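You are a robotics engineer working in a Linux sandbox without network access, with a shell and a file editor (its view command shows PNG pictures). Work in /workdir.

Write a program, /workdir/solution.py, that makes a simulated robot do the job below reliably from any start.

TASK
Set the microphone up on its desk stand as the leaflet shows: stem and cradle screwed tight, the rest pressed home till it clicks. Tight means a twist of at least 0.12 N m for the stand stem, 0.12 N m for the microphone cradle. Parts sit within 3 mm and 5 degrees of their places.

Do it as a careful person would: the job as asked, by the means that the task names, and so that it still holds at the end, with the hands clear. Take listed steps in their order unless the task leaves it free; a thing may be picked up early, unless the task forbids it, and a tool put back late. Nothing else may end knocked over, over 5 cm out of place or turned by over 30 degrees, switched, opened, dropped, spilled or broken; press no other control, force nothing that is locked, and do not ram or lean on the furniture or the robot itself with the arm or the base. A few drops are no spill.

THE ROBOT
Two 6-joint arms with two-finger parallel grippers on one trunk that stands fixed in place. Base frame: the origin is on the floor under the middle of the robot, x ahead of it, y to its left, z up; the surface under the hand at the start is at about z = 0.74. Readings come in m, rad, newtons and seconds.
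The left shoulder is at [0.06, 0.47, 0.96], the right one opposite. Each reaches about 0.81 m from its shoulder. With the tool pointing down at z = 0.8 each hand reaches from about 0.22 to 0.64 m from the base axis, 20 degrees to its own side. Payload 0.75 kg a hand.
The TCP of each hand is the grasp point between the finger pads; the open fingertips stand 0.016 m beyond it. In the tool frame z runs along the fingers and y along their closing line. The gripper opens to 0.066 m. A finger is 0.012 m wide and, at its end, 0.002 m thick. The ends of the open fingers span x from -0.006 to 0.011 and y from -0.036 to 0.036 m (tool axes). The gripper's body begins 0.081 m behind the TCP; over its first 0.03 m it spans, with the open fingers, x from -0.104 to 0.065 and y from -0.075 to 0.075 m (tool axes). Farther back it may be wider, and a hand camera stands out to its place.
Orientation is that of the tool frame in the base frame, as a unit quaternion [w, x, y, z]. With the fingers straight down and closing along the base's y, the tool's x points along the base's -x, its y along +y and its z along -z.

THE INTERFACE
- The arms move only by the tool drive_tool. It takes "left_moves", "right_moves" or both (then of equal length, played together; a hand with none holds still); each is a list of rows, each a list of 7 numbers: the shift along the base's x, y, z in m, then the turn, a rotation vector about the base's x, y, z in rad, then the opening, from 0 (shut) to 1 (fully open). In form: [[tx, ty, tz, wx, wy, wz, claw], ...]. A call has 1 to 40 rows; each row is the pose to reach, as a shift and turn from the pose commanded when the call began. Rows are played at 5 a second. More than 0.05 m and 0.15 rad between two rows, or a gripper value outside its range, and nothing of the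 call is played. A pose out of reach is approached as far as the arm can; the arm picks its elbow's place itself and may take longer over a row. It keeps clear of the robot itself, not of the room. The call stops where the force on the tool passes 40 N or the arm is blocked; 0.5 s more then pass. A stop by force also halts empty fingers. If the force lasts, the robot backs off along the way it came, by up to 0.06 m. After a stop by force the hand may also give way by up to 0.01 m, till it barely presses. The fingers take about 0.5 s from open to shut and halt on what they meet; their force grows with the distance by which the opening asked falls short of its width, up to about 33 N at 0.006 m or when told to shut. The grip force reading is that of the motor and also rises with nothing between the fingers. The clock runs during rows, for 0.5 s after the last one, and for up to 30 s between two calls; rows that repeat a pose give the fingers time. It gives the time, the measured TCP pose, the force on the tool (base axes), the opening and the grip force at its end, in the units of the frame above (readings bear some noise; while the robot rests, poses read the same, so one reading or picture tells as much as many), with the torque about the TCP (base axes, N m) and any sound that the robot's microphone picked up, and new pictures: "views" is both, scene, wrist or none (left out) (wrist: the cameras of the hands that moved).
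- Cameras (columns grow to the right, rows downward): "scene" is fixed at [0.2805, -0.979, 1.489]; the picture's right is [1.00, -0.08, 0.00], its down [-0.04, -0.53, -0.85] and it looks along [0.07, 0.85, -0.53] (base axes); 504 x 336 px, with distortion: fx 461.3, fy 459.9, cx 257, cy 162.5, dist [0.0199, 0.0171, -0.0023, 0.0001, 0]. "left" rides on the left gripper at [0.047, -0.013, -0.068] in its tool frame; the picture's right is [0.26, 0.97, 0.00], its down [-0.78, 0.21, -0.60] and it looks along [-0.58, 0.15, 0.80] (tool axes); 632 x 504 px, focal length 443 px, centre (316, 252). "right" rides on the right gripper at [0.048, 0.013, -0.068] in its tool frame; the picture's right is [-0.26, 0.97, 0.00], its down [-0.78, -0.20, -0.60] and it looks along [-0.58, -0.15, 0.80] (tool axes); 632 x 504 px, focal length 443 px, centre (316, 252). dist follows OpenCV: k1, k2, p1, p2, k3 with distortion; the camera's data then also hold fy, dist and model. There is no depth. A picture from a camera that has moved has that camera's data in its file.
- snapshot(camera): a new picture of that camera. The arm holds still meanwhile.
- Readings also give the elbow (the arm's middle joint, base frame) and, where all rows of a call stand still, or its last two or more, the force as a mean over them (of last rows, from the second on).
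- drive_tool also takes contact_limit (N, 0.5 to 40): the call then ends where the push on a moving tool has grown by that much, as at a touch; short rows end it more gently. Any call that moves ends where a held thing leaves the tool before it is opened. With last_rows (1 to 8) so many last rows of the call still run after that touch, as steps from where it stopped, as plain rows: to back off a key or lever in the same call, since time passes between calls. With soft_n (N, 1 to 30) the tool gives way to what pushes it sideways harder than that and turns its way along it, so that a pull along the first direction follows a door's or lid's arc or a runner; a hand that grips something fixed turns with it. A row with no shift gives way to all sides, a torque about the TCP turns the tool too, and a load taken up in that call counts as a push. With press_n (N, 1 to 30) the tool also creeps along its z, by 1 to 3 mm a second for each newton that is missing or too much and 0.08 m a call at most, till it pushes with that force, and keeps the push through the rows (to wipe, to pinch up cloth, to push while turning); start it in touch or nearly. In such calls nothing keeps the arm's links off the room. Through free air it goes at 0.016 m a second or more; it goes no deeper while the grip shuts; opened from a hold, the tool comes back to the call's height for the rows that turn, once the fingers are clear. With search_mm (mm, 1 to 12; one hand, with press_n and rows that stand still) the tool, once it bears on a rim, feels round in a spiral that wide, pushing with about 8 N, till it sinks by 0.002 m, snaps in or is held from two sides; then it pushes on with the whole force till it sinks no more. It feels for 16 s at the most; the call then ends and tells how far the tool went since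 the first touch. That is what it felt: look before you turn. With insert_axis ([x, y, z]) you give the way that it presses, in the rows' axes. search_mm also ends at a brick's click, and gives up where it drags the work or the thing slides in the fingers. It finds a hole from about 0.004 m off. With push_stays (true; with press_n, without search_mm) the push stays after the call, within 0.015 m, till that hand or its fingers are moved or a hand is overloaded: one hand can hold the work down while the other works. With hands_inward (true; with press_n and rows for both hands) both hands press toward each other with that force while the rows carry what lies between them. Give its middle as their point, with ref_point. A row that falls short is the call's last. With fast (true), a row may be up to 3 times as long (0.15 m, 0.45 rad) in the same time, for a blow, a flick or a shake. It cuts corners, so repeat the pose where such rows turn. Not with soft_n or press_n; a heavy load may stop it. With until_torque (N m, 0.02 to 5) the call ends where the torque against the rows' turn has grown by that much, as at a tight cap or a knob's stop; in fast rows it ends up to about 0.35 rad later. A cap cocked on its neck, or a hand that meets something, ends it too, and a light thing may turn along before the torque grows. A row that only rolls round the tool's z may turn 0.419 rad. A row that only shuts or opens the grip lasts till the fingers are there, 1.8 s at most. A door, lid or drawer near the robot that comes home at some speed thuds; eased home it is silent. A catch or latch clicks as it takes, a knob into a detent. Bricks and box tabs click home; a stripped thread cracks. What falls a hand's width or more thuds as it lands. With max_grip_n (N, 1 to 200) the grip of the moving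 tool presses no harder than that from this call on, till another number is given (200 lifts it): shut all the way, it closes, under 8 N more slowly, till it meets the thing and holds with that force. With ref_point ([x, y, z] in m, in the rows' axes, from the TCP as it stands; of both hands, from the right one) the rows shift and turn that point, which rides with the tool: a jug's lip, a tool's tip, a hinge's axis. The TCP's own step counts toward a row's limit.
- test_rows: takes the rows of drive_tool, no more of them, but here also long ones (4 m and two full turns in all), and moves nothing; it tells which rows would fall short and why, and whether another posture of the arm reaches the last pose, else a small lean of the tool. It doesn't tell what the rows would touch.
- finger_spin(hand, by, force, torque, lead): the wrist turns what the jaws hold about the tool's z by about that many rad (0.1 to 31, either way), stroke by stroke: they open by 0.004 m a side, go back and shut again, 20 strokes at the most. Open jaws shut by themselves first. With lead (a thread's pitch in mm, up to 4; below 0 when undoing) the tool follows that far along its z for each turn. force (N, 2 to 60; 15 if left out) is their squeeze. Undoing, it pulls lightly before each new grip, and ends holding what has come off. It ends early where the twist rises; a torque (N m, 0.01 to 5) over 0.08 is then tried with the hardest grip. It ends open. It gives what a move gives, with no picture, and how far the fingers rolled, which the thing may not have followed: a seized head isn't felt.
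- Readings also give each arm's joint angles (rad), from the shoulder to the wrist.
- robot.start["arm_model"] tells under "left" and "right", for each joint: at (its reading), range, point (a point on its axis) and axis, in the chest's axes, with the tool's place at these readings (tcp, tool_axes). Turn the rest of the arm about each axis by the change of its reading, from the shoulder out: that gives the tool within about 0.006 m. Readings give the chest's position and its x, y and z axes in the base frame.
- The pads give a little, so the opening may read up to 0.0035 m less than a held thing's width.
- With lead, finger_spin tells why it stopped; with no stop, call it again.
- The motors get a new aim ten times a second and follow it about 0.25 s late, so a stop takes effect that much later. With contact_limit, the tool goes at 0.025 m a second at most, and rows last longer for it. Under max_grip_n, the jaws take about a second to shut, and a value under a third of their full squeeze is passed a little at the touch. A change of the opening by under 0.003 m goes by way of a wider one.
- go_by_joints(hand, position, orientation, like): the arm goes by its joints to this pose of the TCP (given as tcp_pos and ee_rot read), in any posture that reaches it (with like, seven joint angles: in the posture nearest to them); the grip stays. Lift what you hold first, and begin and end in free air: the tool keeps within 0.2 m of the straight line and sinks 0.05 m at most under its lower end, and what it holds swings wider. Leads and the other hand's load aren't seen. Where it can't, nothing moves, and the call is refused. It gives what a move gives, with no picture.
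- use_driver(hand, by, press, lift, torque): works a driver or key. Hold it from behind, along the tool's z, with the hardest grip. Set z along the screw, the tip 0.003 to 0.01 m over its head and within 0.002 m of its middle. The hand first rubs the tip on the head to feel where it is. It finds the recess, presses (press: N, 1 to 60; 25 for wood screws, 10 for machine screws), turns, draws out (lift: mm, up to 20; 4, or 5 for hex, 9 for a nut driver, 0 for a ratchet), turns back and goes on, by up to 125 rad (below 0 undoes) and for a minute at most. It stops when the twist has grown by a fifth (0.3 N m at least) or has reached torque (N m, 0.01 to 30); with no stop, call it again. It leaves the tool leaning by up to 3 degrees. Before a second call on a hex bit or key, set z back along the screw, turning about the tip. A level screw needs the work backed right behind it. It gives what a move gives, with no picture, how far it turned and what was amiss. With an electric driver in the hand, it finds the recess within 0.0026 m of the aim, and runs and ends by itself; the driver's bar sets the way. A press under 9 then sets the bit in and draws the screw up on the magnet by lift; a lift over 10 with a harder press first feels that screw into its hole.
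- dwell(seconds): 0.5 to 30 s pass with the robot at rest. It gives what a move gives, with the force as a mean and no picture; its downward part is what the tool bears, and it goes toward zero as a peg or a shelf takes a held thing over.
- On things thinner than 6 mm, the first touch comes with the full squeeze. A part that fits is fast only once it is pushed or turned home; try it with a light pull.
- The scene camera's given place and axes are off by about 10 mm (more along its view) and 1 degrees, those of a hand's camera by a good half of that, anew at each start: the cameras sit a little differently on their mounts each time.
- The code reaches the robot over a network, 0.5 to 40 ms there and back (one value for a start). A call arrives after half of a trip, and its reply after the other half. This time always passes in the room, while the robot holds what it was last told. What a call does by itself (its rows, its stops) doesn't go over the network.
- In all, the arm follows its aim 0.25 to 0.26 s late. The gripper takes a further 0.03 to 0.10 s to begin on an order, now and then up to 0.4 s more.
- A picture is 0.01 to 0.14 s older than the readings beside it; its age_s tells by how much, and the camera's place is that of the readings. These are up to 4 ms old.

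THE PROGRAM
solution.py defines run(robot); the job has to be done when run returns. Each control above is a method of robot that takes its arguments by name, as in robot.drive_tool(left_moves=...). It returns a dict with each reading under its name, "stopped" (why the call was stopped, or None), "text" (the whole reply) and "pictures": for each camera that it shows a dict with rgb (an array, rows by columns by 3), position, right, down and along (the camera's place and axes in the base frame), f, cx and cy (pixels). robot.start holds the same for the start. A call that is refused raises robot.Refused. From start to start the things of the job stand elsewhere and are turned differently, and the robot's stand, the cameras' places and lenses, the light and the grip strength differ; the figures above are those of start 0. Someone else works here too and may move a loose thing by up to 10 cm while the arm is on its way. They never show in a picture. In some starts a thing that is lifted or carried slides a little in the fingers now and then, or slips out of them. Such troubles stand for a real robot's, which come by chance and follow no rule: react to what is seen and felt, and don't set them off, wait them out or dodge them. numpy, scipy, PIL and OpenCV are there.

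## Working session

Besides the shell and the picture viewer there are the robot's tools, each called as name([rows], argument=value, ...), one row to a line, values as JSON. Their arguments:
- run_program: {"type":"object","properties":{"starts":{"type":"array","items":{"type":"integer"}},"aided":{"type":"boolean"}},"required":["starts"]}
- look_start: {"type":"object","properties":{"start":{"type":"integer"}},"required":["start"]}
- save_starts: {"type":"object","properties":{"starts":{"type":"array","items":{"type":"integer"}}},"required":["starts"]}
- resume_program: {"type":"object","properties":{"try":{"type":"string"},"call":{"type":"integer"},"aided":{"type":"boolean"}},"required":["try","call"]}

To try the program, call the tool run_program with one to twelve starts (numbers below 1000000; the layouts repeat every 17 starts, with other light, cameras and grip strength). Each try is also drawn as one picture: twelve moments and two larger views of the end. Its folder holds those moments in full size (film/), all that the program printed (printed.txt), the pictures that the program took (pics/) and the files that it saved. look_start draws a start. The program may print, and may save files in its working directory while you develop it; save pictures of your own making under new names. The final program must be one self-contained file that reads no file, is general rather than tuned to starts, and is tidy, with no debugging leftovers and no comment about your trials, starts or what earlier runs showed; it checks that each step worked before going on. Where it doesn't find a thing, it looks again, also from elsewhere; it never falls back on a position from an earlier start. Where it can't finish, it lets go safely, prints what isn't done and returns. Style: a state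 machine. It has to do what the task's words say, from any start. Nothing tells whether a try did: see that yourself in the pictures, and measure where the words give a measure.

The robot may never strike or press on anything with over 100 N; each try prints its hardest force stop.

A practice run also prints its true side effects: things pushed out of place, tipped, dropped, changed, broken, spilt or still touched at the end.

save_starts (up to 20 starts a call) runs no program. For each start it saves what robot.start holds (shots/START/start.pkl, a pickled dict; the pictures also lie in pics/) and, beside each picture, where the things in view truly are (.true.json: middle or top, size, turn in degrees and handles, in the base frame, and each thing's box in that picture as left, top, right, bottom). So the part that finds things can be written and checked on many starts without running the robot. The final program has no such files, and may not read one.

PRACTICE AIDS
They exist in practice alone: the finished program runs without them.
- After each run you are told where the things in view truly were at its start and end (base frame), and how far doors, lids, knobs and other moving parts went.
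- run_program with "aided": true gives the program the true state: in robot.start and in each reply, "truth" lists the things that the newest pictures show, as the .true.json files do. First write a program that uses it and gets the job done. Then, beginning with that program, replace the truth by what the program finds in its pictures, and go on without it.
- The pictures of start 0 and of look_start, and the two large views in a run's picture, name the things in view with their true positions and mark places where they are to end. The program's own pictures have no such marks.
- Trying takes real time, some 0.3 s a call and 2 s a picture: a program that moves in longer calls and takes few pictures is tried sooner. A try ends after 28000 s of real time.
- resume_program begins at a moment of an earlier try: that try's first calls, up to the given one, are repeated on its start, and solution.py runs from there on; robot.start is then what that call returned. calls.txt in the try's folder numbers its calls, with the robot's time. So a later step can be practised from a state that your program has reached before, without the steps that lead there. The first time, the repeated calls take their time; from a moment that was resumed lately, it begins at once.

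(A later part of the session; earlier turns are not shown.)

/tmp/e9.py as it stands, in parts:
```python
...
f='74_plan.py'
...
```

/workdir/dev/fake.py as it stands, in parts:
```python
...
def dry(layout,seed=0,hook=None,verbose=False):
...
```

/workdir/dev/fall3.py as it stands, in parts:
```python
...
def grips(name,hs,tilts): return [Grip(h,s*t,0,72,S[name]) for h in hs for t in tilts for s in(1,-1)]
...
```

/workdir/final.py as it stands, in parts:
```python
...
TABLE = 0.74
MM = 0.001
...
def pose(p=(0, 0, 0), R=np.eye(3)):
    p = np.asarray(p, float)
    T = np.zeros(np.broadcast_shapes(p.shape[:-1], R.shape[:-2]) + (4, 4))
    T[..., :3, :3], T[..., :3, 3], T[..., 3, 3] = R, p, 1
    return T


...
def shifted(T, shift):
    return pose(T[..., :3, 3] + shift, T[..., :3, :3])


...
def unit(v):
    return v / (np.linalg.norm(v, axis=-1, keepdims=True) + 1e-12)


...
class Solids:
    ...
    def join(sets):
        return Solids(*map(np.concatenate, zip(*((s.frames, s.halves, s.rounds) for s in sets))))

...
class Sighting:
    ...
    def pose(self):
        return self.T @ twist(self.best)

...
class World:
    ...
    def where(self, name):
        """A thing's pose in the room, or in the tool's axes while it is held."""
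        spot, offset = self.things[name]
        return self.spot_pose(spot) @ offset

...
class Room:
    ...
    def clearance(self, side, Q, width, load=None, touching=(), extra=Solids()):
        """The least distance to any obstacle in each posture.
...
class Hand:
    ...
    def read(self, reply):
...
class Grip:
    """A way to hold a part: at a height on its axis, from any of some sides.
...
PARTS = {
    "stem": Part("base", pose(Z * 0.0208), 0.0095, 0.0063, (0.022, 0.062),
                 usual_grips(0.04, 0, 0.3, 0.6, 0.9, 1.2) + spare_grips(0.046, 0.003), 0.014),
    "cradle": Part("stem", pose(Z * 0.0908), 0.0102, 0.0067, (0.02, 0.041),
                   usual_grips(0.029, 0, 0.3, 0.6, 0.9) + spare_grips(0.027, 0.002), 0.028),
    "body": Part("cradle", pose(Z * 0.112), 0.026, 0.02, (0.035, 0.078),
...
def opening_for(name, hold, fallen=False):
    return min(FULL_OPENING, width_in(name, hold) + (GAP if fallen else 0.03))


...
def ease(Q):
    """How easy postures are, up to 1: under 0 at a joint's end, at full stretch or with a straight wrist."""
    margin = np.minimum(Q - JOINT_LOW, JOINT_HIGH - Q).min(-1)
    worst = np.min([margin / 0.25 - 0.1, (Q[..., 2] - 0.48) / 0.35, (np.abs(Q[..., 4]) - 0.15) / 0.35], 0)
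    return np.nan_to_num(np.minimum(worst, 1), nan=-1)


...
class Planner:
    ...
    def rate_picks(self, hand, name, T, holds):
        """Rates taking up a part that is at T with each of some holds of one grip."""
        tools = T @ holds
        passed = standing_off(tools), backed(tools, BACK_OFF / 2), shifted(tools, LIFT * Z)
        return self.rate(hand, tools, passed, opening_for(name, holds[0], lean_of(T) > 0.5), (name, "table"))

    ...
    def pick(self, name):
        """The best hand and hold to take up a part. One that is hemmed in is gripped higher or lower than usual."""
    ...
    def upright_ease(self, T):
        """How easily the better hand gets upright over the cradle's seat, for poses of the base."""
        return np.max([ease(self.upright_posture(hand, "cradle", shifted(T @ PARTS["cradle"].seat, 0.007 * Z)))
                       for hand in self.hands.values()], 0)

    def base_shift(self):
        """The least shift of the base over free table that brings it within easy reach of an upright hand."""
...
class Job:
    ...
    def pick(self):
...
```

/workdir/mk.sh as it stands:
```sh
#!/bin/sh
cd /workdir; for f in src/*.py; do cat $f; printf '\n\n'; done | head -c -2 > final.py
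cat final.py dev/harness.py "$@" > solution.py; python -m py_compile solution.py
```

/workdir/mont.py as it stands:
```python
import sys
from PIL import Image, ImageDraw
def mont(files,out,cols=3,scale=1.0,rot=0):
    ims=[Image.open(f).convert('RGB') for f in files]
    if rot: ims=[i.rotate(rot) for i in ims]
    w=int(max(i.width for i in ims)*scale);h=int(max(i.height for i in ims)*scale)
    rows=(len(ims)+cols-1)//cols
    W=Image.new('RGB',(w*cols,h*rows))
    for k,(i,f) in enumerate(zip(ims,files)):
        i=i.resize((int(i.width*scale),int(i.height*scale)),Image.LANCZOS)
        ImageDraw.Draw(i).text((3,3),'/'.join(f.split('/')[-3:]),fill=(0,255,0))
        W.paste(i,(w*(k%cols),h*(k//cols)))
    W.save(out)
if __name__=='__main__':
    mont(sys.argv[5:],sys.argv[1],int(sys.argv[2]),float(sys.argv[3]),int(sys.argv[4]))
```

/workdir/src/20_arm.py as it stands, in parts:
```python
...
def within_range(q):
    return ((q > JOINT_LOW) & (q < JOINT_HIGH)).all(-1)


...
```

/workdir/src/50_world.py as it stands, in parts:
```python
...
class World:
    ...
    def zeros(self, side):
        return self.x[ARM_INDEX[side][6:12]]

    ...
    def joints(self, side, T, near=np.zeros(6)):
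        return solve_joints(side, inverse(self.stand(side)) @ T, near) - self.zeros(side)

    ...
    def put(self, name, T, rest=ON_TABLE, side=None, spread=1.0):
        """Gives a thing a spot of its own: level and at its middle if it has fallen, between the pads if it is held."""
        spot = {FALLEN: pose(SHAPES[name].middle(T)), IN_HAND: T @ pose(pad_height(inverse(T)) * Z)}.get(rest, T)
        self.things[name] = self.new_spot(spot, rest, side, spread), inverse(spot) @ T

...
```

```bash
cd /workdir; export OMP_NUM_THREADS=1 OPENBLAS_NUM_THREADS=1; cat > dev/ez.py <<'E'
__name__='x';exec(open('/workdir/dev/fake.py').read())
class Stop(BaseException): pass
for L in (15,3,6):
    def hook(job,n,rng,notes):
        if n=='draw_base_near':
            T=job.world.where('base');s=job.planner.base_shift();d=unit(s)
            print(L,'chosen',s.round(3),'%.3f'%np.linalg.norm(s),' '.join('%d:%.2f'%(l,job.planner.upright_ease(shifted(T,d*l*MM))) for l in range(0,51,5)),file=sys.stderr)
            raise Stop
    try: dry(L,0,hook)
    except Stop: pass
E
python dev/ez.py; grep -n -i "trial\|debug\|todo\|earlier run\|start [0-9]\|layout\|open(" final.py | cut -c1-160; cmp final.py solution.py && echo same
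```

```text
968:        """Improves the rough pose of a resting thing by random trials in ever smaller steps."""
974:            trials = T @ middle @ pose(0.007 * step[:3].T, R) @ inverse(middle)
975:            raised = np.abs((trials @ middle)[:, 2, 2:] - level) @ [0.2, 3] * (0.2 if shape.tubes else 1)
976:            sunk = solids.distance((trials @ middle)[:, :3, 3]) < 0
977:            T = trials[np.argmax(self.scan(shape, views, trials, 5 if size > 0.4 else 3) - raised - sunk)]
same15 chosen [-0.03 -0.03  0.  ] 0.042 0:-1.00 5:-1.00 10:-1.00 15:-1.00 20:-1.00 25:-1.00 30:-0.24 35:0.11 40:0.37 45:0.58 50:0.76
3 chosen [-0.01  -0.005  0.   ] 0.011 0:0.12 5:0.36 10:0.57 15:0.74 20:0.90 25:1.00 30:1.00 35:1.00 40:1.00 45:1.00 50:1.00
6 chosen [-0.01 -0.01  0.  ] 0.014 0:0.02 5:0.29 10:0.51 15:0.70 20:0.87 25:1.00 30:1.00 35:1.00 40:1.00 45:1.00 50:1.00
```

run_program(starts=[120,121,122,123,124,125,126,127,128])

```text
start 120: the program ran to its end; ended at 994 s after 608 calls; force stops 0; side effects: none; picture: runs/064_start120/film.png
truly, at the start (base frame, m): stand stem middle [0.409, 0.164, 0.78], turned 84.0 degrees; microphone cradle middle [0.286, 0.028, 0.763], turned 50.0 degrees; microphone body middle [0.293, -0.108, 0.799], turned 72.0 degrees; mesh grille middle [0.528, 0.168, 0.766], turned 5.0 degrees; pop shield middle [0.578, 0.093, 0.869], turned -68.0 degrees; stand base middle [0.44, 0.022, 0.758], turned -90.0 degrees; cassette album middle [0.435, -0.335, 0.774], turned -22.0 degrees; new valve middle [0.45, 0.32, 0.791], turned -90.0 degrees; brown mailer left inner wall middle [0.265, -0.373, 0.741], turned to 0.0 degrees (shut 90.0, open 0.0); thumb nut middle [0.456, 0.427, 0.892], turned -90.0 degrees; valve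 holder middle [0.45, 0.32, 0.751], turned -90.0 degrees; shield holder middle [0.578, 0.093, 0.752], turned -68.0 degrees
truly, at the end (base frame, m): stand stem middle [0.438, 0.033, 0.801], turned 92.0 degrees; microphone cradle middle [0.438, 0.033, 0.854], turned 69.0 degrees; microphone body middle [0.438, 0.033, 0.91], turned 104.0 degrees; mesh grille middle [0.438, 0.033, 0.962], turned -91.0 degrees; pop shield middle [0.441, -0.026, 0.882], turned -88.0 degrees; thumb nut middle [0.456, 0.427, 0.892], turned -90.0 degrees; valve guard middle [0.456, 0.495, 0.859], turned -90.0 degrees; brown mailer left outer wall middle [0.265, -0.454, 0.741], turned to -0.0 degrees (shut 90.0, open 0.0); brown mailer left wall top middle [0.265, -0.413, 0.741], turned to 0.0 degrees (shut 90.0, open 0.0); brown mailer left back ear middle [0.358, -0.47, 0.741], turned to 0.0 degrees (shut 90.0, open 0.0); brown mailer left inner wall middle [0.265, -0.373, 0.741], turned to 0.0 degrees (shut 90.0, open 0.0); brown mailer back wall middle [0.359, -0.58, 0.741], turned to -0.0 degrees (shut 90.0, open 0.0); new valve middle [0.45, 0.32, 0.791], turned -90.0 degrees; cassette album middle [0.435, -0.335, 0.774], turned -22.0 degrees; brown mailer left lid wing middle [0.451, -0.475, 0.741], turned to 0.0 degrees (shut 90.0, open 0.0); brown mailer lid middle [0.451, -0.58, 0.741], turned to -0.0 degrees (shut 90.0, open 0.0)
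truly, parts that move: brown mailer left inner wall turns from 90 (shut) to 0 (open) degrees: 0 at the start, 0 to 0 on the way, 0 at the end; preamp gain knob turns from -140 (shut) to 140 (open) degrees: -140 at the start, -140 to -140 on the way, -140 at the end; brown mailer left lid wing turns from 90 (shut) to 0 (open) degrees: 0 at the start, 0 to 0 on the way, 0 at the end; brown mailer lid turns from 90 (shut) to 0 (open) degrees: -0 at the start, -0 to -0 on the way, -0 at the end; brown mailer tuck flap turns from 90 (shut) to 0 (open) degrees: -0 at the start, -0 to -0 on the way, -0 at the end; brown mailer left back ear turns from 90 (shut) to 0 (open) degrees: 0 at the start, 0 to 0 on the way, 0 at the end; brown mailer left outer wall turns from 90 (shut) to 0 (open) degrees: -0 at the start, -0 to -0 on the way, -0 at the end; brown mailer left wall top turns from 90 (shut) to 0 (open) degrees: 0 at the start, 0 to 0 on the way, 0 at the end
Trouble: the grille has slid in the fingers
Trouble: the grille has slid in the fingers
The microphone is set up.

start 121: the program ran to its end; ended at 858 s after 490 calls; force stops 0; side effects: none; picture: runs/064_start121/film.png
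truly, at the start (base frame, m): stand stem middle [0.596, 0.161, 0.78], turned 35.0 degrees; microphone cradle middle [0.308, 0.058, 0.763], turned 142.0 degrees; microphone body middle [0.382, 0.07, 0.799], turned 178.0 degrees; mesh grille middle [0.361, -0.081, 0.766], turned -131.0 degrees; pop shield middle [0.44, 0.202, 0.869], turned -48.0 degrees; thumb nut middle [0.506, 0.477, 0.892], turned -90.0 degrees; new valve middle [0.5, 0.37, 0.791], turned -90.0 degrees; cassette album middle [0.485, -0.285, 0.774], turned -22.0 degrees; valve guard middle [0.506, 0.545, 0.859], turned -90.0 degrees; brown mailer left inner wall middle [0.315, -0.323, 0.741], turned to 0.0 degrees (shut 90.0, open 0.0); shield holder middle [0.44, 0.202, 0.752], turned -48.0 degrees; milky valve middle [0.506, 0.519, 0.828], turned -90.0 degrees; stand base middle [0.49, 0.072, 0.758], turned -90.0 degrees; valve holder middle [0.5, 0.37, 0.751], turned -90.0 degrees; brown mailer left wall top middle [0.315, -0.363, 0.741], turned to 0.0 degrees (shut 90.0, open 0.0); preamp gain knob middle [0.463, 0.481, 0.764], turned to -140.0 degrees (shut -140.0, open 140.0)
truly, at the end (base frame, m): stand stem middle [0.487, 0.083, 0.801], turned 60.0 degrees; microphone cradle middle [0.487, 0.083, 0.854], turned -165.0 degrees; microphone body middle [0.487, 0.083, 0.91], turned 162.0 degrees; mesh grille middle [0.487, 0.083, 0.962], turned -131.0 degrees; pop shield middle [0.487, 0.023, 0.882], turned -90.0 degrees; thumb nut middle [0.506, 0.477, 0.892], turned -90.0 degrees; valve guard middle [0.506, 0.545, 0.859], turned -90.0 degrees; thumb nut middle [0.506, 0.613, 0.892], turned -90.0 degrees; milky valve middle [0.506, 0.519, 0.828], turned -90.0 degrees; brown mailer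 middle [0.315, -0.53, 0.741], turned -90.0 degrees; brown mailer left outer wall middle [0.315, -0.404, 0.741], turned to -0.0 degrees (shut 90.0, open 0.0); valve middle [0.506, 0.571, 0.828], turned -90.0 degrees; brown mailer left wall top middle [0.315, -0.363, 0.741], turned to 0.0 degrees (shut 90.0, open 0.0); preamp gain knob middle [0.463, 0.481, 0.764], turned to -140.0 degrees (shut -140.0, open 140.0); brown mailer back wall middle [0.409, -0.53, 0.741], turned to -0.0 degrees (shut 90.0, open 0.0); brown mailer left back ear middle [0.408, -0.42, 0.741], turned to 0.0 degrees (shut 90.0, open 0.0)
truly, parts that move: brown mailer left inner wall turns from 90 (shut) to 0 (open) degrees: 0 at the start, 0 to 0 on the way, 0 at the end; brown mailer left wall top turns from 90 (shut) to 0 (open) degrees: 0 at the start, 0 to 0 on the way, 0 at the end; preamp gain knob turns from -140 (shut) to 140 (open) degrees: -140 at the start, -140 to -140 on the way, -140 at the end; brown mailer left outer wall turns from 90 (shut) to 0 (open) degrees: -0 at the start, -0 to -0 on the way, -0 at the end; brown mailer left back ear turns from 90 (shut) to 0 (open) degrees: 0 at the start, 0 to 0 on the way, 0 at the end; brown mailer left lid wing turns from 90 (shut) to 0 (open) degrees: 0 at the start, 0 to 0 on the way, 0 at the end; brown mailer lid turns from 90 (shut) to 0 (open) degrees: -0 at the start, -0 to -0 on the way, -0 at the end; brown mailer front wall turns from 90 (shut) to 0 (open) degrees: -0 at the start, -0 to -0 on the way, -0 at the end
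The microphone is set up.

start 122: the program ran to its end; ended at 820 s after 463 calls; force stops 0; side effects: none; picture: runs/064_start122/film.png
truly, at the start (base frame, m): stand stem middle [0.464, -0.267, 0.78], turned -80.0 degrees; microphone cradle middle [0.386, -0.007, 0.763], turned 41.0 degrees; microphone body middle [0.394, -0.177, 0.799], turned 175.0 degrees; mesh grille middle [0.548, 0.103, 0.766], turned -54.0 degrees; pop shield middle [0.598, 0.024, 0.869], turned -68.0 degrees; cassette album middle [0.485, -0.435, 0.774], turned -22.0 degrees; new valve middle [0.5, 0.22, 0.791], turned -90.0 degrees; stand base middle [0.49, -0.078, 0.758], turned -90.0 degrees; valve holder middle [0.5, 0.22, 0.751], turned -90.0 degrees; brown mailer left inner wall middle [0.315, -0.473, 0.741], turned to 0.0 degrees (shut 90.0, open 0.0); shield holder middle [0.598, 0.024, 0.752], turned -68.0 degrees; brown mailer left wall top middle [0.315, -0.513, 0.741], turned to 0.0 degrees (shut 90.0, open 0.0); milky valve middle [0.506, 0.369, 0.828], turned -90.0 degrees; valve guard middle [0.506, 0.395, 0.859], turned -90.0 degrees; brown mailer left outer wall middle [0.315, -0.554, 0.741], turned to -0.0 degrees (shut 90.0, open 0.0); brown mailer left back ear middle [0.408, -0.57, 0.741], turned to 0.0 degrees (shut 90.0, open 0.0)
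truly, at the end (base frame, m): stand stem middle [0.479, -0.079, 0.801], turned -29.0 degrees; microphone cradle middle [0.479, -0.079, 0.854], turned 32.0 degrees; microphone body middle [0.479, -0.079, 0.91], turned 136.0 degrees; mesh grille middle [0.479, -0.079, 0.962], turned -83.0 degrees; pop shield middle [0.48, -0.139, 0.882], turned -89.0 degrees; valve guard middle [0.506, 0.395, 0.859], turned -90.0 degrees; thumb nut middle [0.506, 0.327, 0.892], turned -90.0 degrees; brown mailer left inner wall middle [0.315, -0.473, 0.741], turned to 0.0 degrees (shut 90.0, open 0.0); brown mailer left wall top middle [0.315, -0.513, 0.741], turned to 0.0 degrees (shut 90.0, open 0.0); brown mailer left outer wall middle [0.315, -0.554, 0.741], turned to -0.0 degrees (shut 90.0, open 0.0); cassette album middle [0.485, -0.435, 0.774], turned -22.0 degrees; brown mailer left back ear middle [0.408, -0.57, 0.741], turned to 0.0 degrees (shut 90.0, open 0.0); valve preamp middle [0.53, 0.395, 0.817], turned -90.0 degrees
truly, parts that move: brown mailer left inner wall turns from 90 (shut) to 0 (open) degrees: 0 at the start, 0 to 0 on the way, 0 at the end; brown mailer left wall top turns from 90 (shut) to 0 (open) degrees: 0 at the start, 0 to 0 on the way, 0 at the end; brown mailer left outer wall turns from 90 (shut) to 0 (open) degrees: -0 at the start, -0 to -0 on the way, -0 at the end; brown mailer left back ear turns from 90 (shut) to 0 (open) degrees: 0 at the start, 0 to 0 on the way, 0 at the end; brown mailer left lid wing turns from 90 (shut) to 0 (open) degrees: 0 at the start, 0 to 0 on the way, 0 at the end; brown mailer lid turns from 90 (shut) to 0 (open) degrees: -0 at the start, -0 to -0 on the way, -0 at the end; preamp gain knob turns from -140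 (shut) to 140 (open) degrees: -140 at the start, -140 to -140 on the way, -140 at the end; brown mailer tuck flap turns from 90 (shut) to 0 (open) degrees: -0 at the start, -0 to -0 on the way, -0 at the end
The microphone is set up.

start 123: the program ran to its end; ended at 865 s after 507 calls; force stops 0; side effects: none; picture: runs/064_start123/film.png
truly, at the start (base frame, m): stand stem middle [0.406, -0.258, 0.78], turned -138.0 degrees; microphone cradle middle [0.308, -0.127, 0.763], turned 148.0 degrees; microphone body middle [0.538, -0.263, 0.799], turned -134.0 degrees; mesh grille middle [0.396, -0.02, 0.766], turned 164.0 degrees; pop shield middle [0.504, 0.045, 0.869], turned -33.0 degrees; new valve middle [0.45, 0.17, 0.791], turned -90.0 degrees; thumb nut middle [0.456, 0.277, 0.892], turned -90.0 degrees; shield holder middle [0.504, 0.045, 0.752], turned -33.0 degrees; stand base middle [0.44, -0.128, 0.758], turned -90.0 degrees; valve holder middle [0.45, 0.17, 0.751], turned -90.0 degrees; valve guard middle [0.456, 0.345, 0.859], turned -90.0 degrees; milky valve middle [0.456, 0.319, 0.828], turned -90.0 degrees; preamp gain knob middle [0.413, 0.281, 0.764], turned to -140.0 degrees (shut -140.0, open 140.0); cassette album middle [0.435, -0.485, 0.774], turned -22.0 degrees; valve middle [0.456, 0.371, 0.828], turned -90.0 degrees; thumb nut middle [0.456, 0.413, 0.892], turned -90.0 degrees
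truly, at the end (base frame, m): stand stem middle [0.436, -0.122, 0.801], turned -119.0 degrees; microphone cradle middle [0.436, -0.122, 0.854], turned 133.0 degrees; microphone body middle [0.436, -0.122, 0.91], turned -96.0 degrees; mesh grille middle [0.436, -0.122, 0.962], turned 160.0 degrees; pop shield middle [0.436, -0.182, 0.882], turned -91.0 degrees; cassette album middle [0.435, -0.485, 0.774], turned -22.0 degrees; valve preamp middle [0.48, 0.345, 0.817], turned -90.0 degrees; brown mailer left lid wing middle [0.451, -0.625, 0.741], turned to 0.0 degrees (shut 90.0, open 0.0)
truly, parts that move: preamp gain knob turns from -140 (shut) to 140 (open) degrees: -140 at the start, -140 to -140 on the way, -140 at the end; brown mailer left inner wall turns from 90 (shut) to 0 (open) degrees: 0 at the start, 0 to 0 on the way, 0 at the end; brown mailer left wall top turns from 90 (shut) to 0 (open) degrees: 0 at the start, 0 to 0 on the way, 0 at the end; brown mailer left back ear turns from 90 (shut) to 0 (open) degrees: 0 at the start, 0 to 0 on the way, 0 at the end; brown mailer left lid wing turns from 90 (shut) to 0 (open) degrees: 0 at the start, 0 to 0 on the way, 0 at the end; brown mailer left outer wall turns from 90 (shut) to 0 (open) degrees: -0 at the start, -0 to -0 on the way, -0 at the end; brown mailer left front ear turns from 90 (shut) to 0 (open) degrees: -0 at the start, -0 to -0 on the way, -0 at the end; brown mailer back wall turns from 90 (shut) to 0 (open) degrees: -0 at the start, -0 to -0 on the way, -0 at the end
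Trouble: the grille has slid in the fingers
The microphone is set up.

start 124: the program ran to its end; ended at 787 s after 423 calls; force stops 0; side effects: none; picture: runs/064_start124/film.png
truly, at the start (base frame, m): stand stem middle [0.496, -0.011, 0.78], turned -37.0 degrees; microphone cradle middle [0.575, -0.226, 0.763], turned 5.0 degrees; microphone body middle [0.328, -0.008, 0.799], turned -114.0 degrees; mesh grille middle [0.3, -0.227, 0.766], turned 59.0 degrees; pop shield middle [0.579, -0.044, 0.869], turned -56.0 degrees; thumb nut middle [0.456, 0.277, 0.892], turned -90.0 degrees; new valve middle [0.45, 0.17, 0.791], turned -90.0 degrees; valve holder middle [0.45, 0.17, 0.751], turned -90.0 degrees; valve guard middle [0.456, 0.345, 0.859], turned -90.0 degrees; milky valve middle [0.456, 0.319, 0.828], turned -90.0 degrees; preamp gain knob middle [0.413, 0.281, 0.764], turned to -140.0 degrees (shut -140.0, open 140.0); stand base middle [0.44, -0.128, 0.758], turned -90.0 degrees; valve middle [0.456, 0.371, 0.828], turned -90.0 degrees; thumb nut middle [0.456, 0.413, 0.892], turned -90.0 degrees; shield holder middle [0.579, -0.044, 0.752], turned -56.0 degrees; cassette album middle [0.435, -0.485, 0.774], turned -22.0 degrees
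truly, at the end (base frame, m): stand stem middle [0.441, -0.12, 0.801], turned -56.0 degrees; microphone cradle middle [0.441, -0.12, 0.854], turned 19.0 degrees; microphone body middle [0.441, -0.12, 0.91], turned -161.0 degrees; mesh grille middle [0.441, -0.12, 0.962], turned -21.0 degrees; pop shield middle [0.44, -0.18, 0.882], turned -92.0 degrees; thumb nut middle [0.456, 0.413, 0.892], turned -90.0 degrees; valve guard middle [0.456, 0.345, 0.859], turned -90.0 degrees; thumb nut middle [0.456, 0.277, 0.892], turned -90.0 degrees; milky valve middle [0.456, 0.319, 0.828], turned -90.0 degrees; cassette album middle [0.435, -0.485, 0.774], turned -22.0 degrees; scrap tray middle [0.47, 0.525, 0.754], turned -88.0 degrees; preamp gain knob middle [0.413, 0.281, 0.764], turned to -140.0 degrees (shut -140.0, open 140.0); valve preamp middle [0.48, 0.345, 0.817], turned -90.0 degrees; brown mailer left lid wing middle [0.451, -0.625, 0.741], turned to 0.0 degrees (shut 90.0, open 0.0)
truly, parts that move: preamp gain knob turns from -140 (shut) to 140 (open) degrees: -140 at the start, -140 to -140 on the way, -140 at the end; brown mailer left inner wall turns from 90 (shut) to 0 (open) degrees: 0 at the start, 0 to 0 on the way, 0 at the end; brown mailer left lid wing turns from 90 (shut) to 0 (open) degrees: 0 at the start, 0 to 0 on the way, 0 at the end; brown mailer left wall top turns from 90 (shut) to 0 (open) degrees: 0 at the start, 0 to 0 on the way, 0 at the end; brown mailer left outer wall turns from 90 (shut) to 0 (open) degrees: -0 at the start, -0 to -0 on the way, -0 at the end; brown mailer left front ear turns from 90 (shut) to 0 (open) degrees: -0 at the start, -0 to -0 on the way, -0 at the end
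The microphone is set up.

start 125: the program ran to its end; ended at 796 s after 332 calls; force stops 0; side effects: none; picture: runs/064_start125/film.png
truly, at the start (base frame, m): stand stem middle [0.535, 0.212, 0.78], turned -17.0 degrees; microphone cradle middle [0.588, -0.049, 0.763], turned 168.0 degrees; microphone body middle [0.625, -0.136, 0.799], turned 174.0 degrees; mesh grille middle [0.328, -0.178, 0.766], turned -19.0 degrees; pop shield middle [0.468, 0.143, 0.869], turned -70.0 degrees; cassette album middle [0.435, -0.385, 0.774], turned -22.0 degrees; scrap tray middle [0.47, 0.625, 0.754], turned -88.0 degrees; valve guard middle [0.456, 0.445, 0.859], turned -90.0 degrees; stand base middle [0.44, -0.028, 0.758], turned -90.0 degrees; milky valve middle [0.456, 0.419, 0.828], turned -90.0 degrees; brown mailer left inner wall middle [0.265, -0.423, 0.741], turned to 0.0 degrees (shut 90.0, open 0.0); thumb nut middle [0.456, 0.377, 0.892], turned -90.0 degrees; valve preamp middle [0.48, 0.445, 0.817], turned -90.0 degrees; brown mailer left back ear middle [0.358, -0.52, 0.741], turned to 0.0 degrees (shut 90.0, open 0.0); brown mailer left outer wall middle [0.265, -0.504, 0.741], turned to -0.0 degrees (shut 90.0, open 0.0); brown mailer left lid wing middle [0.451, -0.525, 0.741], turned to 0.0 degrees (shut 90.0, open 0.0)
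truly, at the end (base frame, m): stand stem middle [0.438, -0.022, 0.801], turned 68.0 degrees; microphone cradle middle [0.632, -0.081, 0.763], turned 172.0 degrees; microphone body middle [0.625, -0.136, 0.799], turned 174.0 degrees; mesh grille middle [0.328, -0.178, 0.766], turned -19.0 degrees; pop shield middle [0.468, 0.143, 0.869], turned -70.0 degrees; thumb nut middle [0.456, 0.513, 0.892], turned -90.0 degrees; valve guard middle [0.456, 0.445, 0.859], turned -90.0 degrees; thumb nut middle [0.456, 0.377, 0.892], turned -90.0 degrees; valve middle [0.456, 0.471, 0.828], turned -90.0 degrees; milky valve middle [0.456, 0.419, 0.828], turned -90.0 degrees; brown mailer left outer wall middle [0.265, -0.504, 0.741], turned to -0.0 degrees (shut 90.0, open 0.0); brown mailer left inner wall middle [0.265, -0.423, 0.741], turned to 0.0 degrees (shut 90.0, open 0.0); brown mailer left back ear middle [0.358, -0.52, 0.741], turned to 0.0 degrees (shut 90.0, open 0.0); brown mailer left front ear middle [0.173, -0.52, 0.741], turned to -0.0 degrees (shut 90.0, open 0.0); cassette album middle [0.435, -0.385, 0.774], turned -22.0 degrees; brown mailer middle [0.265, -0.63, 0.741], turned -90.0 degrees
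truly, parts that move: brown mailer left inner wall turns from 90 (shut) to 0 (open) degrees: 0 at the start, 0 to 0 on the way, 0 at the end; brown mailer left back ear turns from 90 (shut) to 0 (open) degrees: 0 at the start, 0 to 0 on the way, 0 at the end; brown mailer left outer wall turns from 90 (shut) to 0 (open) degrees: -0 at the start, -0 to -0 on the way, -0 at the end; brown mailer left lid wing turns from 90 (shut) to 0 (open) degrees: 0 at the start, 0 to 0 on the way, 0 at the end; brown mailer back wall turns from 90 (shut) to 0 (open) degrees: -0 at the start, -0 to -0 on the way, -0 at the end; brown mailer lid turns from 90 (shut) to 0 (open) degrees: -0 at the start, -0 to -0 on the way, -0 at the end; brown mailer left front ear turns from 90 (shut) to 0 (open) degrees: -0 at the start, -0 to -0 on the way, -0 at the end; preamp gain knob turns from -140 (shut) to 140 (open) degrees: -140 at the start, -140 to -140 on the way, -140 at the end
Trouble: the cradle is not where it was
Trouble: no hand can take up the cradle
Trouble: no hand can take up the cradle
Trouble: no hand can take up the cradle
Trouble: no hand can take up the cradle
Trouble: no hand can take up the cradle
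Trouble: no hand can take up the cradle
Trouble: no hand can take up the cradle
Trouble: no hand can take up the cradle
Trouble: no hand can take up the cradle
Trouble: no hand can take up the cradle
Trouble: no hand can take up the cradle
Trouble: no hand can take up the cradle
Not done: the cradle is not put on; the body is not put on; the grille is not put on; the shield is not put on.

start 126: the program ran to its end; ended at 785 s after 450 calls; force stops 0; side effects: none; picture: runs/064_start126/film.png
truly, at the start (base frame, m): stand stem middle [0.496, -0.196, 0.78], turned 165.0 degrees; microphone cradle middle [0.523, 0.114, 0.763], turned 15.0 degrees; microphone body middle [0.335, 0.076, 0.799], turned -157.0 degrees; mesh grille middle [0.315, -0.097, 0.766], turned -105.0 degrees; pop shield middle [0.414, 0.107, 0.869], turned -31.0 degrees; shield holder middle [0.414, 0.107, 0.752], turned -31.0 degrees; thumb nut middle [0.456, 0.377, 0.892], turned -90.0 degrees; new valve middle [0.45, 0.27, 0.791], turned -90.0 degrees; stand base middle [0.44, -0.028, 0.758], turned -90.0 degrees; valve holder middle [0.45, 0.27, 0.751], turned -90.0 degrees; valve guard middle [0.456, 0.445, 0.859], turned -90.0 degrees; preamp gain knob middle [0.413, 0.381, 0.764], turned to -140.0 degrees (shut -140.0, open 140.0)
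truly, at the end (base frame, m): stand stem middle [0.43, -0.033, 0.801], turned -174.0 degrees; microphone cradle middle [0.43, -0.033, 0.854], turned 86.0 degrees; microphone body middle [0.43, -0.033, 0.91], turned -146.0 degrees; mesh grille middle [0.43, -0.033, 0.962], turned -161.0 degrees; pop shield middle [0.432, -0.093, 0.882], turned -89.0 degrees; thumb nut middle [0.456, 0.513, 0.892], turned -90.0 degrees; valve guard middle [0.456, 0.445, 0.859], turned -90.0 degrees; thumb nut middle [0.456, 0.377, 0.892], turned -90.0 degrees; milky valve middle [0.456, 0.419, 0.828], turned -90.0 degrees; brown mailer left inner wall middle [0.265, -0.423, 0.741], turned to 0.0 degrees (shut 90.0, open 0.0); brown mailer left back ear middle [0.358, -0.52, 0.741], turned to 0.0 degrees (shut 90.0, open 0.0); preamp gain knob middle [0.413, 0.381, 0.764], turned to -140.0 degrees (shut -140.0, open 140.0); cassette album middle [0.435, -0.385, 0.774], turned -22.0 degrees; valve preamp middle [0.48, 0.445, 0.817], turned -90.0 degrees; brown mailer left lid wing middle [0.451, -0.525, 0.741], turned to 0.0 degrees (shut 90.0, open 0.0); new valve middle [0.45, 0.27, 0.791], turned -90.0 degrees
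truly, parts that move: preamp gain knob turns from -140 (shut) to 140 (open) degrees: -140 at the start, -140 to -140 on the way, -140 at the end; brown mailer left back ear turns from 90 (shut) to 0 (open) degrees: 0 at the start, 0 to 0 on the way, 0 at the end; brown mailer left inner wall turns from 90 (shut) to 0 (open) degrees: 0 at the start, 0 to 0 on the way, 0 at the end; brown mailer left lid wing turns from 90 (shut) to 0 (open) degrees: 0 at the start, 0 to 0 on the way, 0 at the end; brown mailer lid turns from 90 (shut) to 0 (open) degrees: -0 at the start, -0 to -0 on the way, -0 at the end; brown mailer tuck flap turns from 90 (shut) to 0 (open) degrees: -0 at the start, -0 to -0 on the way, -0 at the end; brown mailer left wall top turns from 90 (shut) to 0 (open) degrees: 0 at the start, 0 to 0 on the way, 0 at the end; brown mailer left outer wall turns from 90 (shut) to 0 (open) degrees: -0 at the start, -0 to -0 on the way, -0 at the end
The microphone is set up.

start 127: the program ran to its end; ended at 845 s after 463 calls; force stops 0; side effects: none; picture: runs/064_start127/film.png
truly, at the start (base frame, m): stand stem middle [0.443, -0.104, 0.78], turned 54.0 degrees; microphone cradle middle [0.339, 0.019, 0.763], turned 153.0 degrees; microphone body middle [0.423, 0.128, 0.799], turned -54.0 degrees; mesh grille middle [0.543, 0.016, 0.766], turned 132.0 degrees; pop shield middle [0.574, 0.101, 0.869], turned -39.0 degrees; stand base middle [0.44, 0.022, 0.758], turned -90.0 degrees; new valve middle [0.45, 0.32, 0.791], turned -90.0 degrees; cassette album middle [0.435, -0.335, 0.774], turned -22.0 degrees; thumb nut middle [0.456, 0.427, 0.892], turned -90.0 degrees; valve holder middle [0.45, 0.32, 0.751],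 turned -90.0 degrees; brown mailer left inner wall middle [0.265, -0.373, 0.741], turned to 0.0 degrees (shut 90.0, open 0.0); shield holder middle [0.574, 0.101, 0.752], turned -39.0 degrees; brown mailer left wall top middle [0.265, -0.413, 0.741], turned to 0.0 degrees (shut 90.0, open 0.0); preamp gain knob middle [0.413, 0.431, 0.764], turned to -140.0 degrees (shut -140.0, open 140.0); valve guard middle [0.456, 0.495, 0.859], turned -90.0 degrees; brown mailer left outer wall middle [0.265, -0.454, 0.741], turned to -0.0 degrees (shut 90.0, open 0.0)
truly, at the end (base frame, m): microphone cradle middle [0.439, 0.031, 0.854], turned 140.0 degrees; microphone body middle [0.439, 0.031, 0.91], turned -27.0 degrees; mesh grille middle [0.439, 0.031, 0.962], turned 89.0 degrees; pop shield middle [0.437, -0.029, 0.882], turned -92.0 degrees; brown mailer left outer wall middle [0.265, -0.454, 0.741], turned to -0.0 degrees (shut 90.0, open 0.0); brown mailer left wall top middle [0.265, -0.413, 0.741], turned to 0.0 degrees (shut 90.0, open 0.0); brown mailer left back ear middle [0.358, -0.47, 0.741], turned to 0.0 degrees (shut 90.0, open 0.0); brown mailer left inner wall middle [0.265, -0.373, 0.741], turned to 0.0 degrees (shut 90.0, open 0.0); brown mailer back wall middle [0.359, -0.58, 0.741], turned to -0.0 degrees (shut 90.0, open 0.0); cassette album middle [0.435, -0.335, 0.774], turned -22.0 degrees; brown mailer left lid wing middle [0.451, -0.475, 0.741], turned to 0.0 degrees (shut 90.0, open 0.0); brown mailer lid middle [0.451, -0.58, 0.741], turned to -0.0 degrees (shut 90.0, open 0.0)
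truly, parts that move: brown mailer left inner wall turns from 90 (shut) to 0 (open) degrees: 0 at the start, 0 to 0 on the way, 0 at the end; brown mailer left wall top turns from 90 (shut) to 0 (open) degrees: 0 at the start, 0 to 0 on the way, 0 at the end; preamp gain knob turns from -140 (shut) to 140 (open) degrees: -140 at the start, -140 to -140 on the way, -140 at the end; brown mailer left outer wall turns from 90 (shut) to 0 (open) degrees: -0 at the start, -0 to -0 on the way, -0 at the end; brown mailer left lid wing turns from 90 (shut) to 0 (open) degrees: 0 at the start, 0 to 0 on the way, 0 at the end; brown mailer left back ear turns from 90 (shut) to 0 (open) degrees: 0 at the start, 0 to 0 on the way, 0 at the end; brown mailer tuck flap turns from 90 (shut) to 0 (open) degrees: -0 at the start, -0 to -0 on the way, -0 at the end; brown mailer lid turns from 90 (shut) to 0 (open) degrees: -0 at the start, -0 to -0 on the way, -0 at the end
The microphone is set up.

start 128: the program ran to its end; ended at 1091 s after 578 calls; force stops 0; side effects: none; picture: runs/064_start128/film.png
truly, at the start (base frame, m): stand stem middle [0.37, 0.029, 0.78], turned -51.0 degrees; microphone cradle middle [0.335, -0.163, 0.763], turned 38.0 degrees; microphone body middle [0.589, -0.225, 0.799], turned -130.0 degrees; mesh grille middle [0.636, -0.145, 0.766], turned -166.0 degrees; pop shield middle [0.524, -0.005, 0.869], turned -27.0 degrees; new valve middle [0.5, 0.17, 0.791], turned -90.0 degrees; thumb nut middle [0.506, 0.277, 0.892], turned -90.0 degrees; shield holder middle [0.524, -0.005, 0.752], turned -27.0 degrees; valve holder middle [0.5, 0.17, 0.751], turned -90.0 degrees; stand base middle [0.49, -0.128, 0.758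], turned -90.0 degrees; valve guard middle [0.506, 0.345, 0.859], turned -90.0 degrees; preamp gain knob middle [0.463, 0.281, 0.764], turned to -140.0 degrees (shut -140.0, open 140.0); thumb nut middle [0.506, 0.413, 0.892], turned -90.0 degrees; valve preamp middle [0.53, 0.345, 0.817], turned -90.0 degrees
truly, at the end (base frame, m): stand stem middle [0.489, -0.121, 0.801], turned -72.0 degrees; microphone cradle middle [0.489, -0.121, 0.854], turned 32.0 degrees; microphone body middle [0.489, -0.121, 0.91], turned -142.0 degrees; mesh grille middle [0.639, -0.048, 0.766], turned -164.0 degrees; pop shield middle [0.524, -0.005, 0.869], turned -27.0 degrees; thumb nut middle [0.506, 0.413, 0.892], turned -90.0 degrees; valve guard middle [0.506, 0.345, 0.859], turned -90.0 degrees; brown mailer left inner wall middle [0.315, -0.523, 0.741], turned to 0.0 degrees (shut 90.0, open 0.0); brown mailer left wall top middle [0.315, -0.563, 0.741], turned to 0.0 degrees (shut 90.0, open 0.0); thumb nut middle [0.506, 0.277, 0.892], turned -90.0 degrees; valve middle [0.506, 0.371, 0.828], turned -90.0 degrees; brown mailer left outer wall middle [0.315, -0.604, 0.741], turned to -0.0 degrees (shut 90.0, open 0.0); brown mailer left front ear middle [0.223, -0.62, 0.741], turned to -0.0 degrees (shut 90.0, open 0.0); cassette album middle [0.485, -0.485, 0.774], turned -22.0 degrees; milky valve middle [0.506, 0.319, 0.828], turned -90.0 degrees; brown mailer left back ear middle [0.408, -0.62, 0.741], turned to 0.0 degrees (shut 90.0, open 0.0)
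truly, parts that move: preamp gain knob turns from -140 (shut) to 140 (open) degrees: -140 at the start, -140 to -140 on the way, -140 at the end; brown mailer left inner wall turns from 90 (shut) to 0 (open) degrees: 0 at the start, 0 to 0 on the way, 0 at the end; brown mailer left wall top turns from 90 (shut) to 0 (open) degrees: 0 at the start, 0 to 0 on the way, 0 at the end; brown mailer left outer wall turns from 90 (shut) to 0 (open) degrees: -0 at the start, -0 to -0 on the way, -0 at the end; brown mailer left back ear turns from 90 (shut) to 0 (open) degrees: 0 at the start, 0 to 0 on the way, 0 at the end; brown mailer left lid wing turns from 90 (shut) to 0 (open) degrees: 0 at the start, 0 to 0 on the way, 0 at the end; brown mailer back wall turns from 90 (shut) to 0 (open) degrees: -0 at the start, -0 to -0 on the way, -0 at the end; brown mailer left front ear turns from 90 (shut) to 0 (open) degrees: -0 at the start, -0 to -0 on the way, -0 at the end
Trouble: the grille is not where it was
Trouble: no hand can take up the grille
Trouble: no hand can take up the grille
Trouble: no hand can take up the grille
Trouble: no hand can take up the grille
Trouble: no hand can take up the grille
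Trouble: no hand can take up the grille
Trouble: no hand can take up the grille
Trouble: no hand can take up the grille
Trouble: no hand can take up the grille
Trouble: no hand can take up the grille
Trouble: no hand can take up the grille
Trouble: no hand can take up the grille
Not done: the grille is not put on; the shield is not put on.
```

```bash
cd /workdir; python mont.py m1.png 4 0.54 1 $(ls runs/064_start125/pics/*.png | tail -6 | head -4) $(ls runs/064_start128/pics/*.png | tail -6 | head -4); ./mk.sh
```

```text
(no output)
```

View /workdir/m1.png

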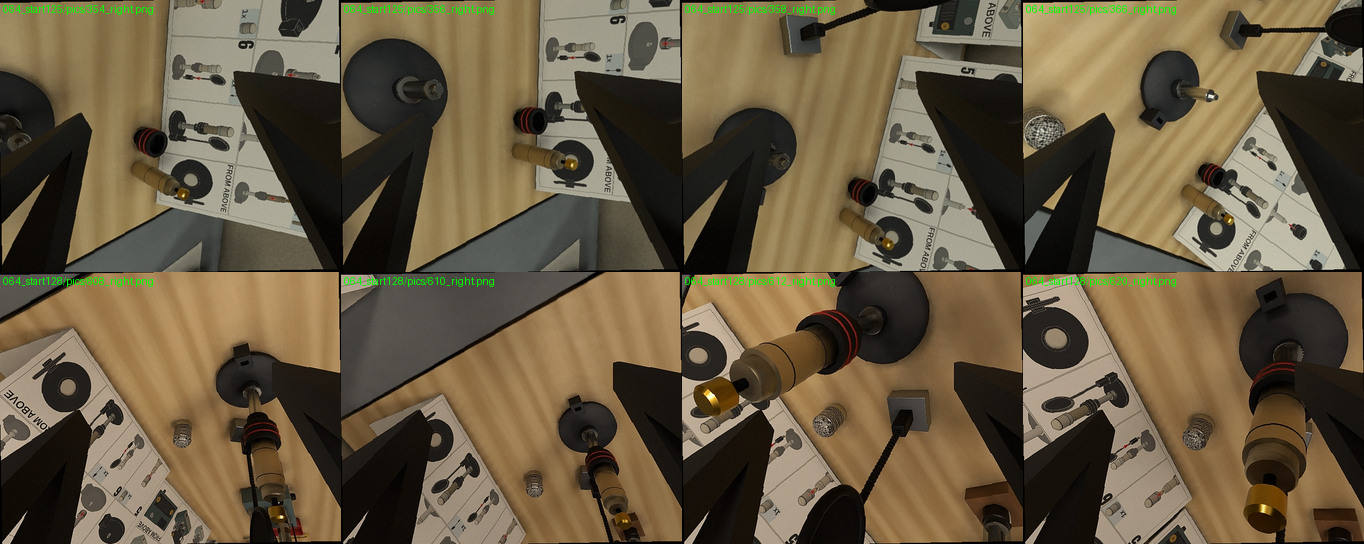

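```bash
cd /workdir; export OMP_NUM_THREADS=1 OPENBLAS_NUM_THREADS=1; cat > dev/hm.py <<'E'
__name__='x';exec(open('/workdir/dev/fake.py').read())
class Stop(BaseException): pass
def say(*a): print(*a,file=sys.stderr)
for L,name,p in ((6,'cradle',(.632,-.081)),(9,'grille',(.639,-.048))):
    def hook(job,n,rng,notes):
        w=job.world
        if n=='pick' and job.name==name:
            w.put(name,pose((*p,TABLE)));P=job.planner
            try: say(L,name,'pick',P.pick(name)[0].side)
            except Trouble as t: say(L,t)
            for h in job.hands.values():
              for z in (PARTS[name].grips[0].height,PARTS[name].grips[0].height+.008):
                for tilt in (0,.3,.45,.6,.75,.9,1.05,1.25,1.4,-.6,-.9):
                    holds=Grip(z,tilt,0,72).holds();tools=w.where(name)@holds;Q=h.joints(tools,np.zeros(6));e=ease(Q);ok=within_range(Q)
                    if not ok.any(): continue
                    op=opening_for(name,holds[0]);f=job.room.clearance(h.side,Q,op,None,(name,'table'));f2=job.room.clearance(h.side,Q,op-.012,None,(name,'table'))
                    s=P.rate_picks(h,name,w.where(name),holds)
                    say('  ',h.side[0],'z%.3f t%.2f'%(z,tilt),'reach %d easy %d'%(ok.sum(),(e>0).sum()),'best ease %.2f'%e.max(),'free(easy) %.0f'%(1e3*f[e>0].max(initial=-1)),'narrow %.0f'%(1e3*f2[e>0].max(initial=-1)),'free(reach) %.0f'%(1e3*f[ok].max()),'score %.2f'%s.max())
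            raise Stop
    try: dry(L,0,hook)
    except Stop: pass
E
python dev/hm.py 2>&1 | cut -c1-150; cat src/20_arm.py | sed -n 1,78p
```

```text
6 no hand can take up the cradle
   r z0.029 t0.60 reach 11 easy 10 best ease 0.31 free(easy) -9 narrow -13 free(reach) -9 score -9.00
   r z0.029 t0.75 reach 15 easy 14 best ease 0.57 free(easy) -9 narrow -7 free(reach) -9 score -9.00
   r z0.029 t0.90 reach 16 easy 12 best ease 0.55 free(easy) -4 narrow -4 free(reach) -4 score -9.00
   r z0.029 t1.05 reach 16 easy 15 best ease 0.54 free(easy) -0 narrow -2 free(reach) -0 score -9.00
   r z0.029 t1.25 reach 15 easy 13 best ease 0.49 free(easy) -14 narrow -14 free(reach) -14 score -9.00
   r z0.029 t1.40 reach 11 easy 9 best ease 0.24 free(easy) -28 narrow -28 free(reach) -28 score -9.00
   r z0.029 t-0.60 reach 9 easy 8 best ease 0.32 free(easy) -11 narrow -14 free(reach) -11 score -9.00
   r z0.029 t-0.90 reach 17 easy 12 best ease 0.56 free(easy) -3 narrow -3 free(reach) -3 score -9.00
   r z0.037 t0.60 reach 12 easy 11 best ease 0.37 free(easy) -6 narrow -7 free(reach) -6 score -9.00
   r z0.037 t0.75 reach 15 easy 15 best ease 0.63 free(easy) -8 narrow -7 free(reach) -8 score -9.00
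   r z0.037 t0.90 reach 17 easy 13 best ease 0.62 free(easy) -4 narrow -1 free(reach) -4 score -9.00
   r z0.037 t1.05 reach 17 easy 16 best ease 0.60 free(easy) 1 narrow 1 free(reach) 1 score -9.00
   r z0.037 t1.25 reach 15 easy 14 best ease 0.57 free(easy) -6 narrow -6 free(reach) -6 score -9.00
   r z0.037 t1.40 reach 13 easy 11 best ease 0.33 free(easy) -20 narrow -20 free(reach) -20 score -9.00
   r z0.037 t-0.60 reach 10 easy 9 best ease 0.38 free(easy) -6 narrow -9 free(reach) -6 score -9.00
   r z0.037 t-0.90 reach 17 easy 13 best ease 0.62 free(easy) -3 narrow -0 free(reach) -3 score -9.00
9 grille pick right
   r z0.024 t0.75 reach 7 easy 5 best ease 0.10 free(easy) 1 narrow 1 free(reach) 11 score -9.00
   r z0.024 t0.90 reach 11 easy 9 best ease 0.25 free(easy) 15 narrow 15 free(reach) 15 score -9.00
   r z0.024 t1.05 reach 11 easy 7 best ease 0.23 free(easy) 0 narrow 0 free(reach) 0 score -9.00
   r z0.024 t1.25 reach 9 easy 7 best ease 0.17 free(easy) -19 narrow -19 free(reach) -19 score -9.00
   r z0.024 t1.40 reach 3 easy 0 best ease -0.07 free(easy) -1000 narrow -1000 free(reach) -33 score -9.00
   r z0.024 t-0.90 reach 10 easy 9 best ease 0.25 free(easy) -6 narrow -6 free(reach) -6 score -9.00
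   r z0.032 t0.75 reach 8 easy 7 best ease 0.17 free(easy) 11 narrow 11 free(reach) 21 score -9.00
   r z0.032 t0.90 reach 11 easy 10 best ease 0.31 free(easy) 23 narrow 23 free(reach) 23 score -9.00
   r z0.032 t1.05 reach 12 easy 8 best ease 0.31 free(easy) 8 narrow 8 free(reach) 8 score -9.00
   r z0.032 t1.25 reach 10 easy 9 best ease 0.25 free(easy) -11 narrow -11 free(reach) -11 score -9.00
   r z0.032 t1.40 reach 6 easy 3 best ease 0.02 free(easy) -25 narrow -25 free(reach) -25 score -9.00
   r z0.032 t-0.90 reach 11 easy 10 best ease 0.33 free(easy) 2 narrow 2 free(reach) 2 score -9.00
# ---------------------------------------------------------------- the arm and its gripper

SHOULDER = {"left": np.array([0.06, 0.47, 0.96]), "right": np.array([0.06, -0.47, 0.96])}
JOINT_SIGN = {"left": np.array([-1, 1, 1, -1, 1, -1]), "right": np.ones(6)}
JOINT_AXIS = (2, 1, 1, 2, 1, 2)
LINKS = np.array([[0, 0, 0], [0.05955, 0, 0.3], [0, 0, 0.2], [0, 0, 0.1], [0, 0, 0.1047], [0, 0, 0.095]])
JOINT_LOW = np.array([-2.9, -1.7, 0.36, -2.0, -1.7, -2.93])
JOINT_HIGH = np.array([2.9, 1.21, 2.9, 2.0, 2.1, 2.93])
FULL_OPENING = 0.066
PAD, FINGERTIP = np.array([[2.5, 0, 6], [4, 0, 14]]) * MM


def chain(side, q):
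    """The tool's pose and the joints' points and axes, for any array of joint angles."""
    R, p = np.eye(3), np.broadcast_to(SHOULDER[side], q.shape[:-1] + (3,))
    points, axes = [], []
    for j, axis in enumerate(JOINT_AXIS):
        R = R @ spin(axis, q[..., j])
        points.append(p)
        axes.append(R[..., axis])
        p = p + R @ LINKS[j]
    return pose(p, R), np.stack(points, -2), np.stack(axes, -2)


def jacobian(side, q):
    T, points, axes = chain(side, q)
    return np.hstack([np.cross(axes, T[:3, 3] - points), axes]).T


def solve_joints(side, T, near=np.zeros(6)):
    """Joint angles for tool poses (nan out of reach), with the wrist flipped as it is nearer to near."""
    wrist = T[..., :3, 3] - LINKS[4:, 2].sum() * T[..., :3, 2] - SHOULDER[side]
    upper, fore = np.linalg.norm(LINKS[1]), LINKS[2:4, 2].sum()
    kink = np.arctan2(LINKS[1, 0], LINKS[1, 2])
    cosine = ((wrist ** 2).sum(-1) - upper ** 2 - fore ** 2) / (2 * upper * fore)
    bend = np.where(np.abs(cosine) <= 1, np.arccos(np.clip(cosine, -1, 1)), np.nan)
    q1 = np.arctan2(wrist[..., 1], wrist[..., 0])
    q2 = (np.arctan2(np.hypot(wrist[..., 0], wrist[..., 1]), wrist[..., 2]) - kink
          - np.arctan2(fore * np.sin(bend), upper + fore * np.cos(bend)))
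    q3 = bend + kink
    M = np.swapaxes(spin(2, q1) @ spin(1, q2 + q3), -1, -2) @ T[..., :3, :3]
    q4, q5, q6 = np.arctan2(M[..., 1, 2], M[..., 0, 2]), lean_of(M), np.arctan2(M[..., 2, 1], -M[..., 2, 0])
    one = np.stack([q1, q2, q3, q4, q5, q6], -1)
    other = np.stack([q1, q2, q3, wrap(q4 + np.pi), -q5, wrap(q6 + np.pi)], -1)
    first = np.abs(one - near)[..., 3:5].sum(-1) <= np.abs(other - near)[..., 3:5].sum(-1)
    return np.where(first[..., None], one, other)


def within_range(q):
    return ((q > JOINT_LOW) & (q < JOINT_HIGH)).all(-1)


def pad_height(hold):
    """How high on a thing the pads are, for a tool pose in its axes."""
    return apply(hold, PAD[None])[0, 2]


def finger_corners(width, sign, root=-0.04):
    """One finger as a wedge in the tool's axes: four corners at its tip, four at z = root."""
    tip = np.array([[-1.1, -0.3, 15], [8.8, -0.3, 15], [8.8, 1.5, 15], [-1.1, 1.5, 15]]) * MM
    wide = np.array([[-20.7, 5.1, -40], [19.8, 5.1, -40], [19.8, 25.3, -40], [-20.7, 25.3, -40]]) * MM
    corners = np.vstack([tip, tip + (wide - tip) * (0.015 - root) / 0.055])
    return (corners + Y * width / 2) * [1, sign, 1]


def fingers_hide(width, eye, points):
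    """Whether a finger lies between the eye and each point (tool axes)."""
    hidden = np.zeros(len(points), bool)
    for sign in (-1, 1):
        corners = finger_corners(width, sign, -0.062)
        a, b, c = corners[[[0, 4, 0, 1, 2, 3], [1, 5, 1, 2, 3, 0], [2, 6, 4, 5, 6, 7]]]
        normal = unit(np.cross(b - a, c - a))
        normal *= np.sign(((a - corners.mean(0)) * normal).sum(1))[:, None]
        slope = (points - eye) @ normal.T + 1e-12
        t = (((a - eye) * normal).sum(1) + 0.6 * MM) / slope
        enter, leave = np.where(slope < 0, t, -9).max(1), np.where(slope > 0, t, 9).min(1)
        hidden |= (enter < leave) & (enter < 1) & (leave > 0)
    return hidden
```

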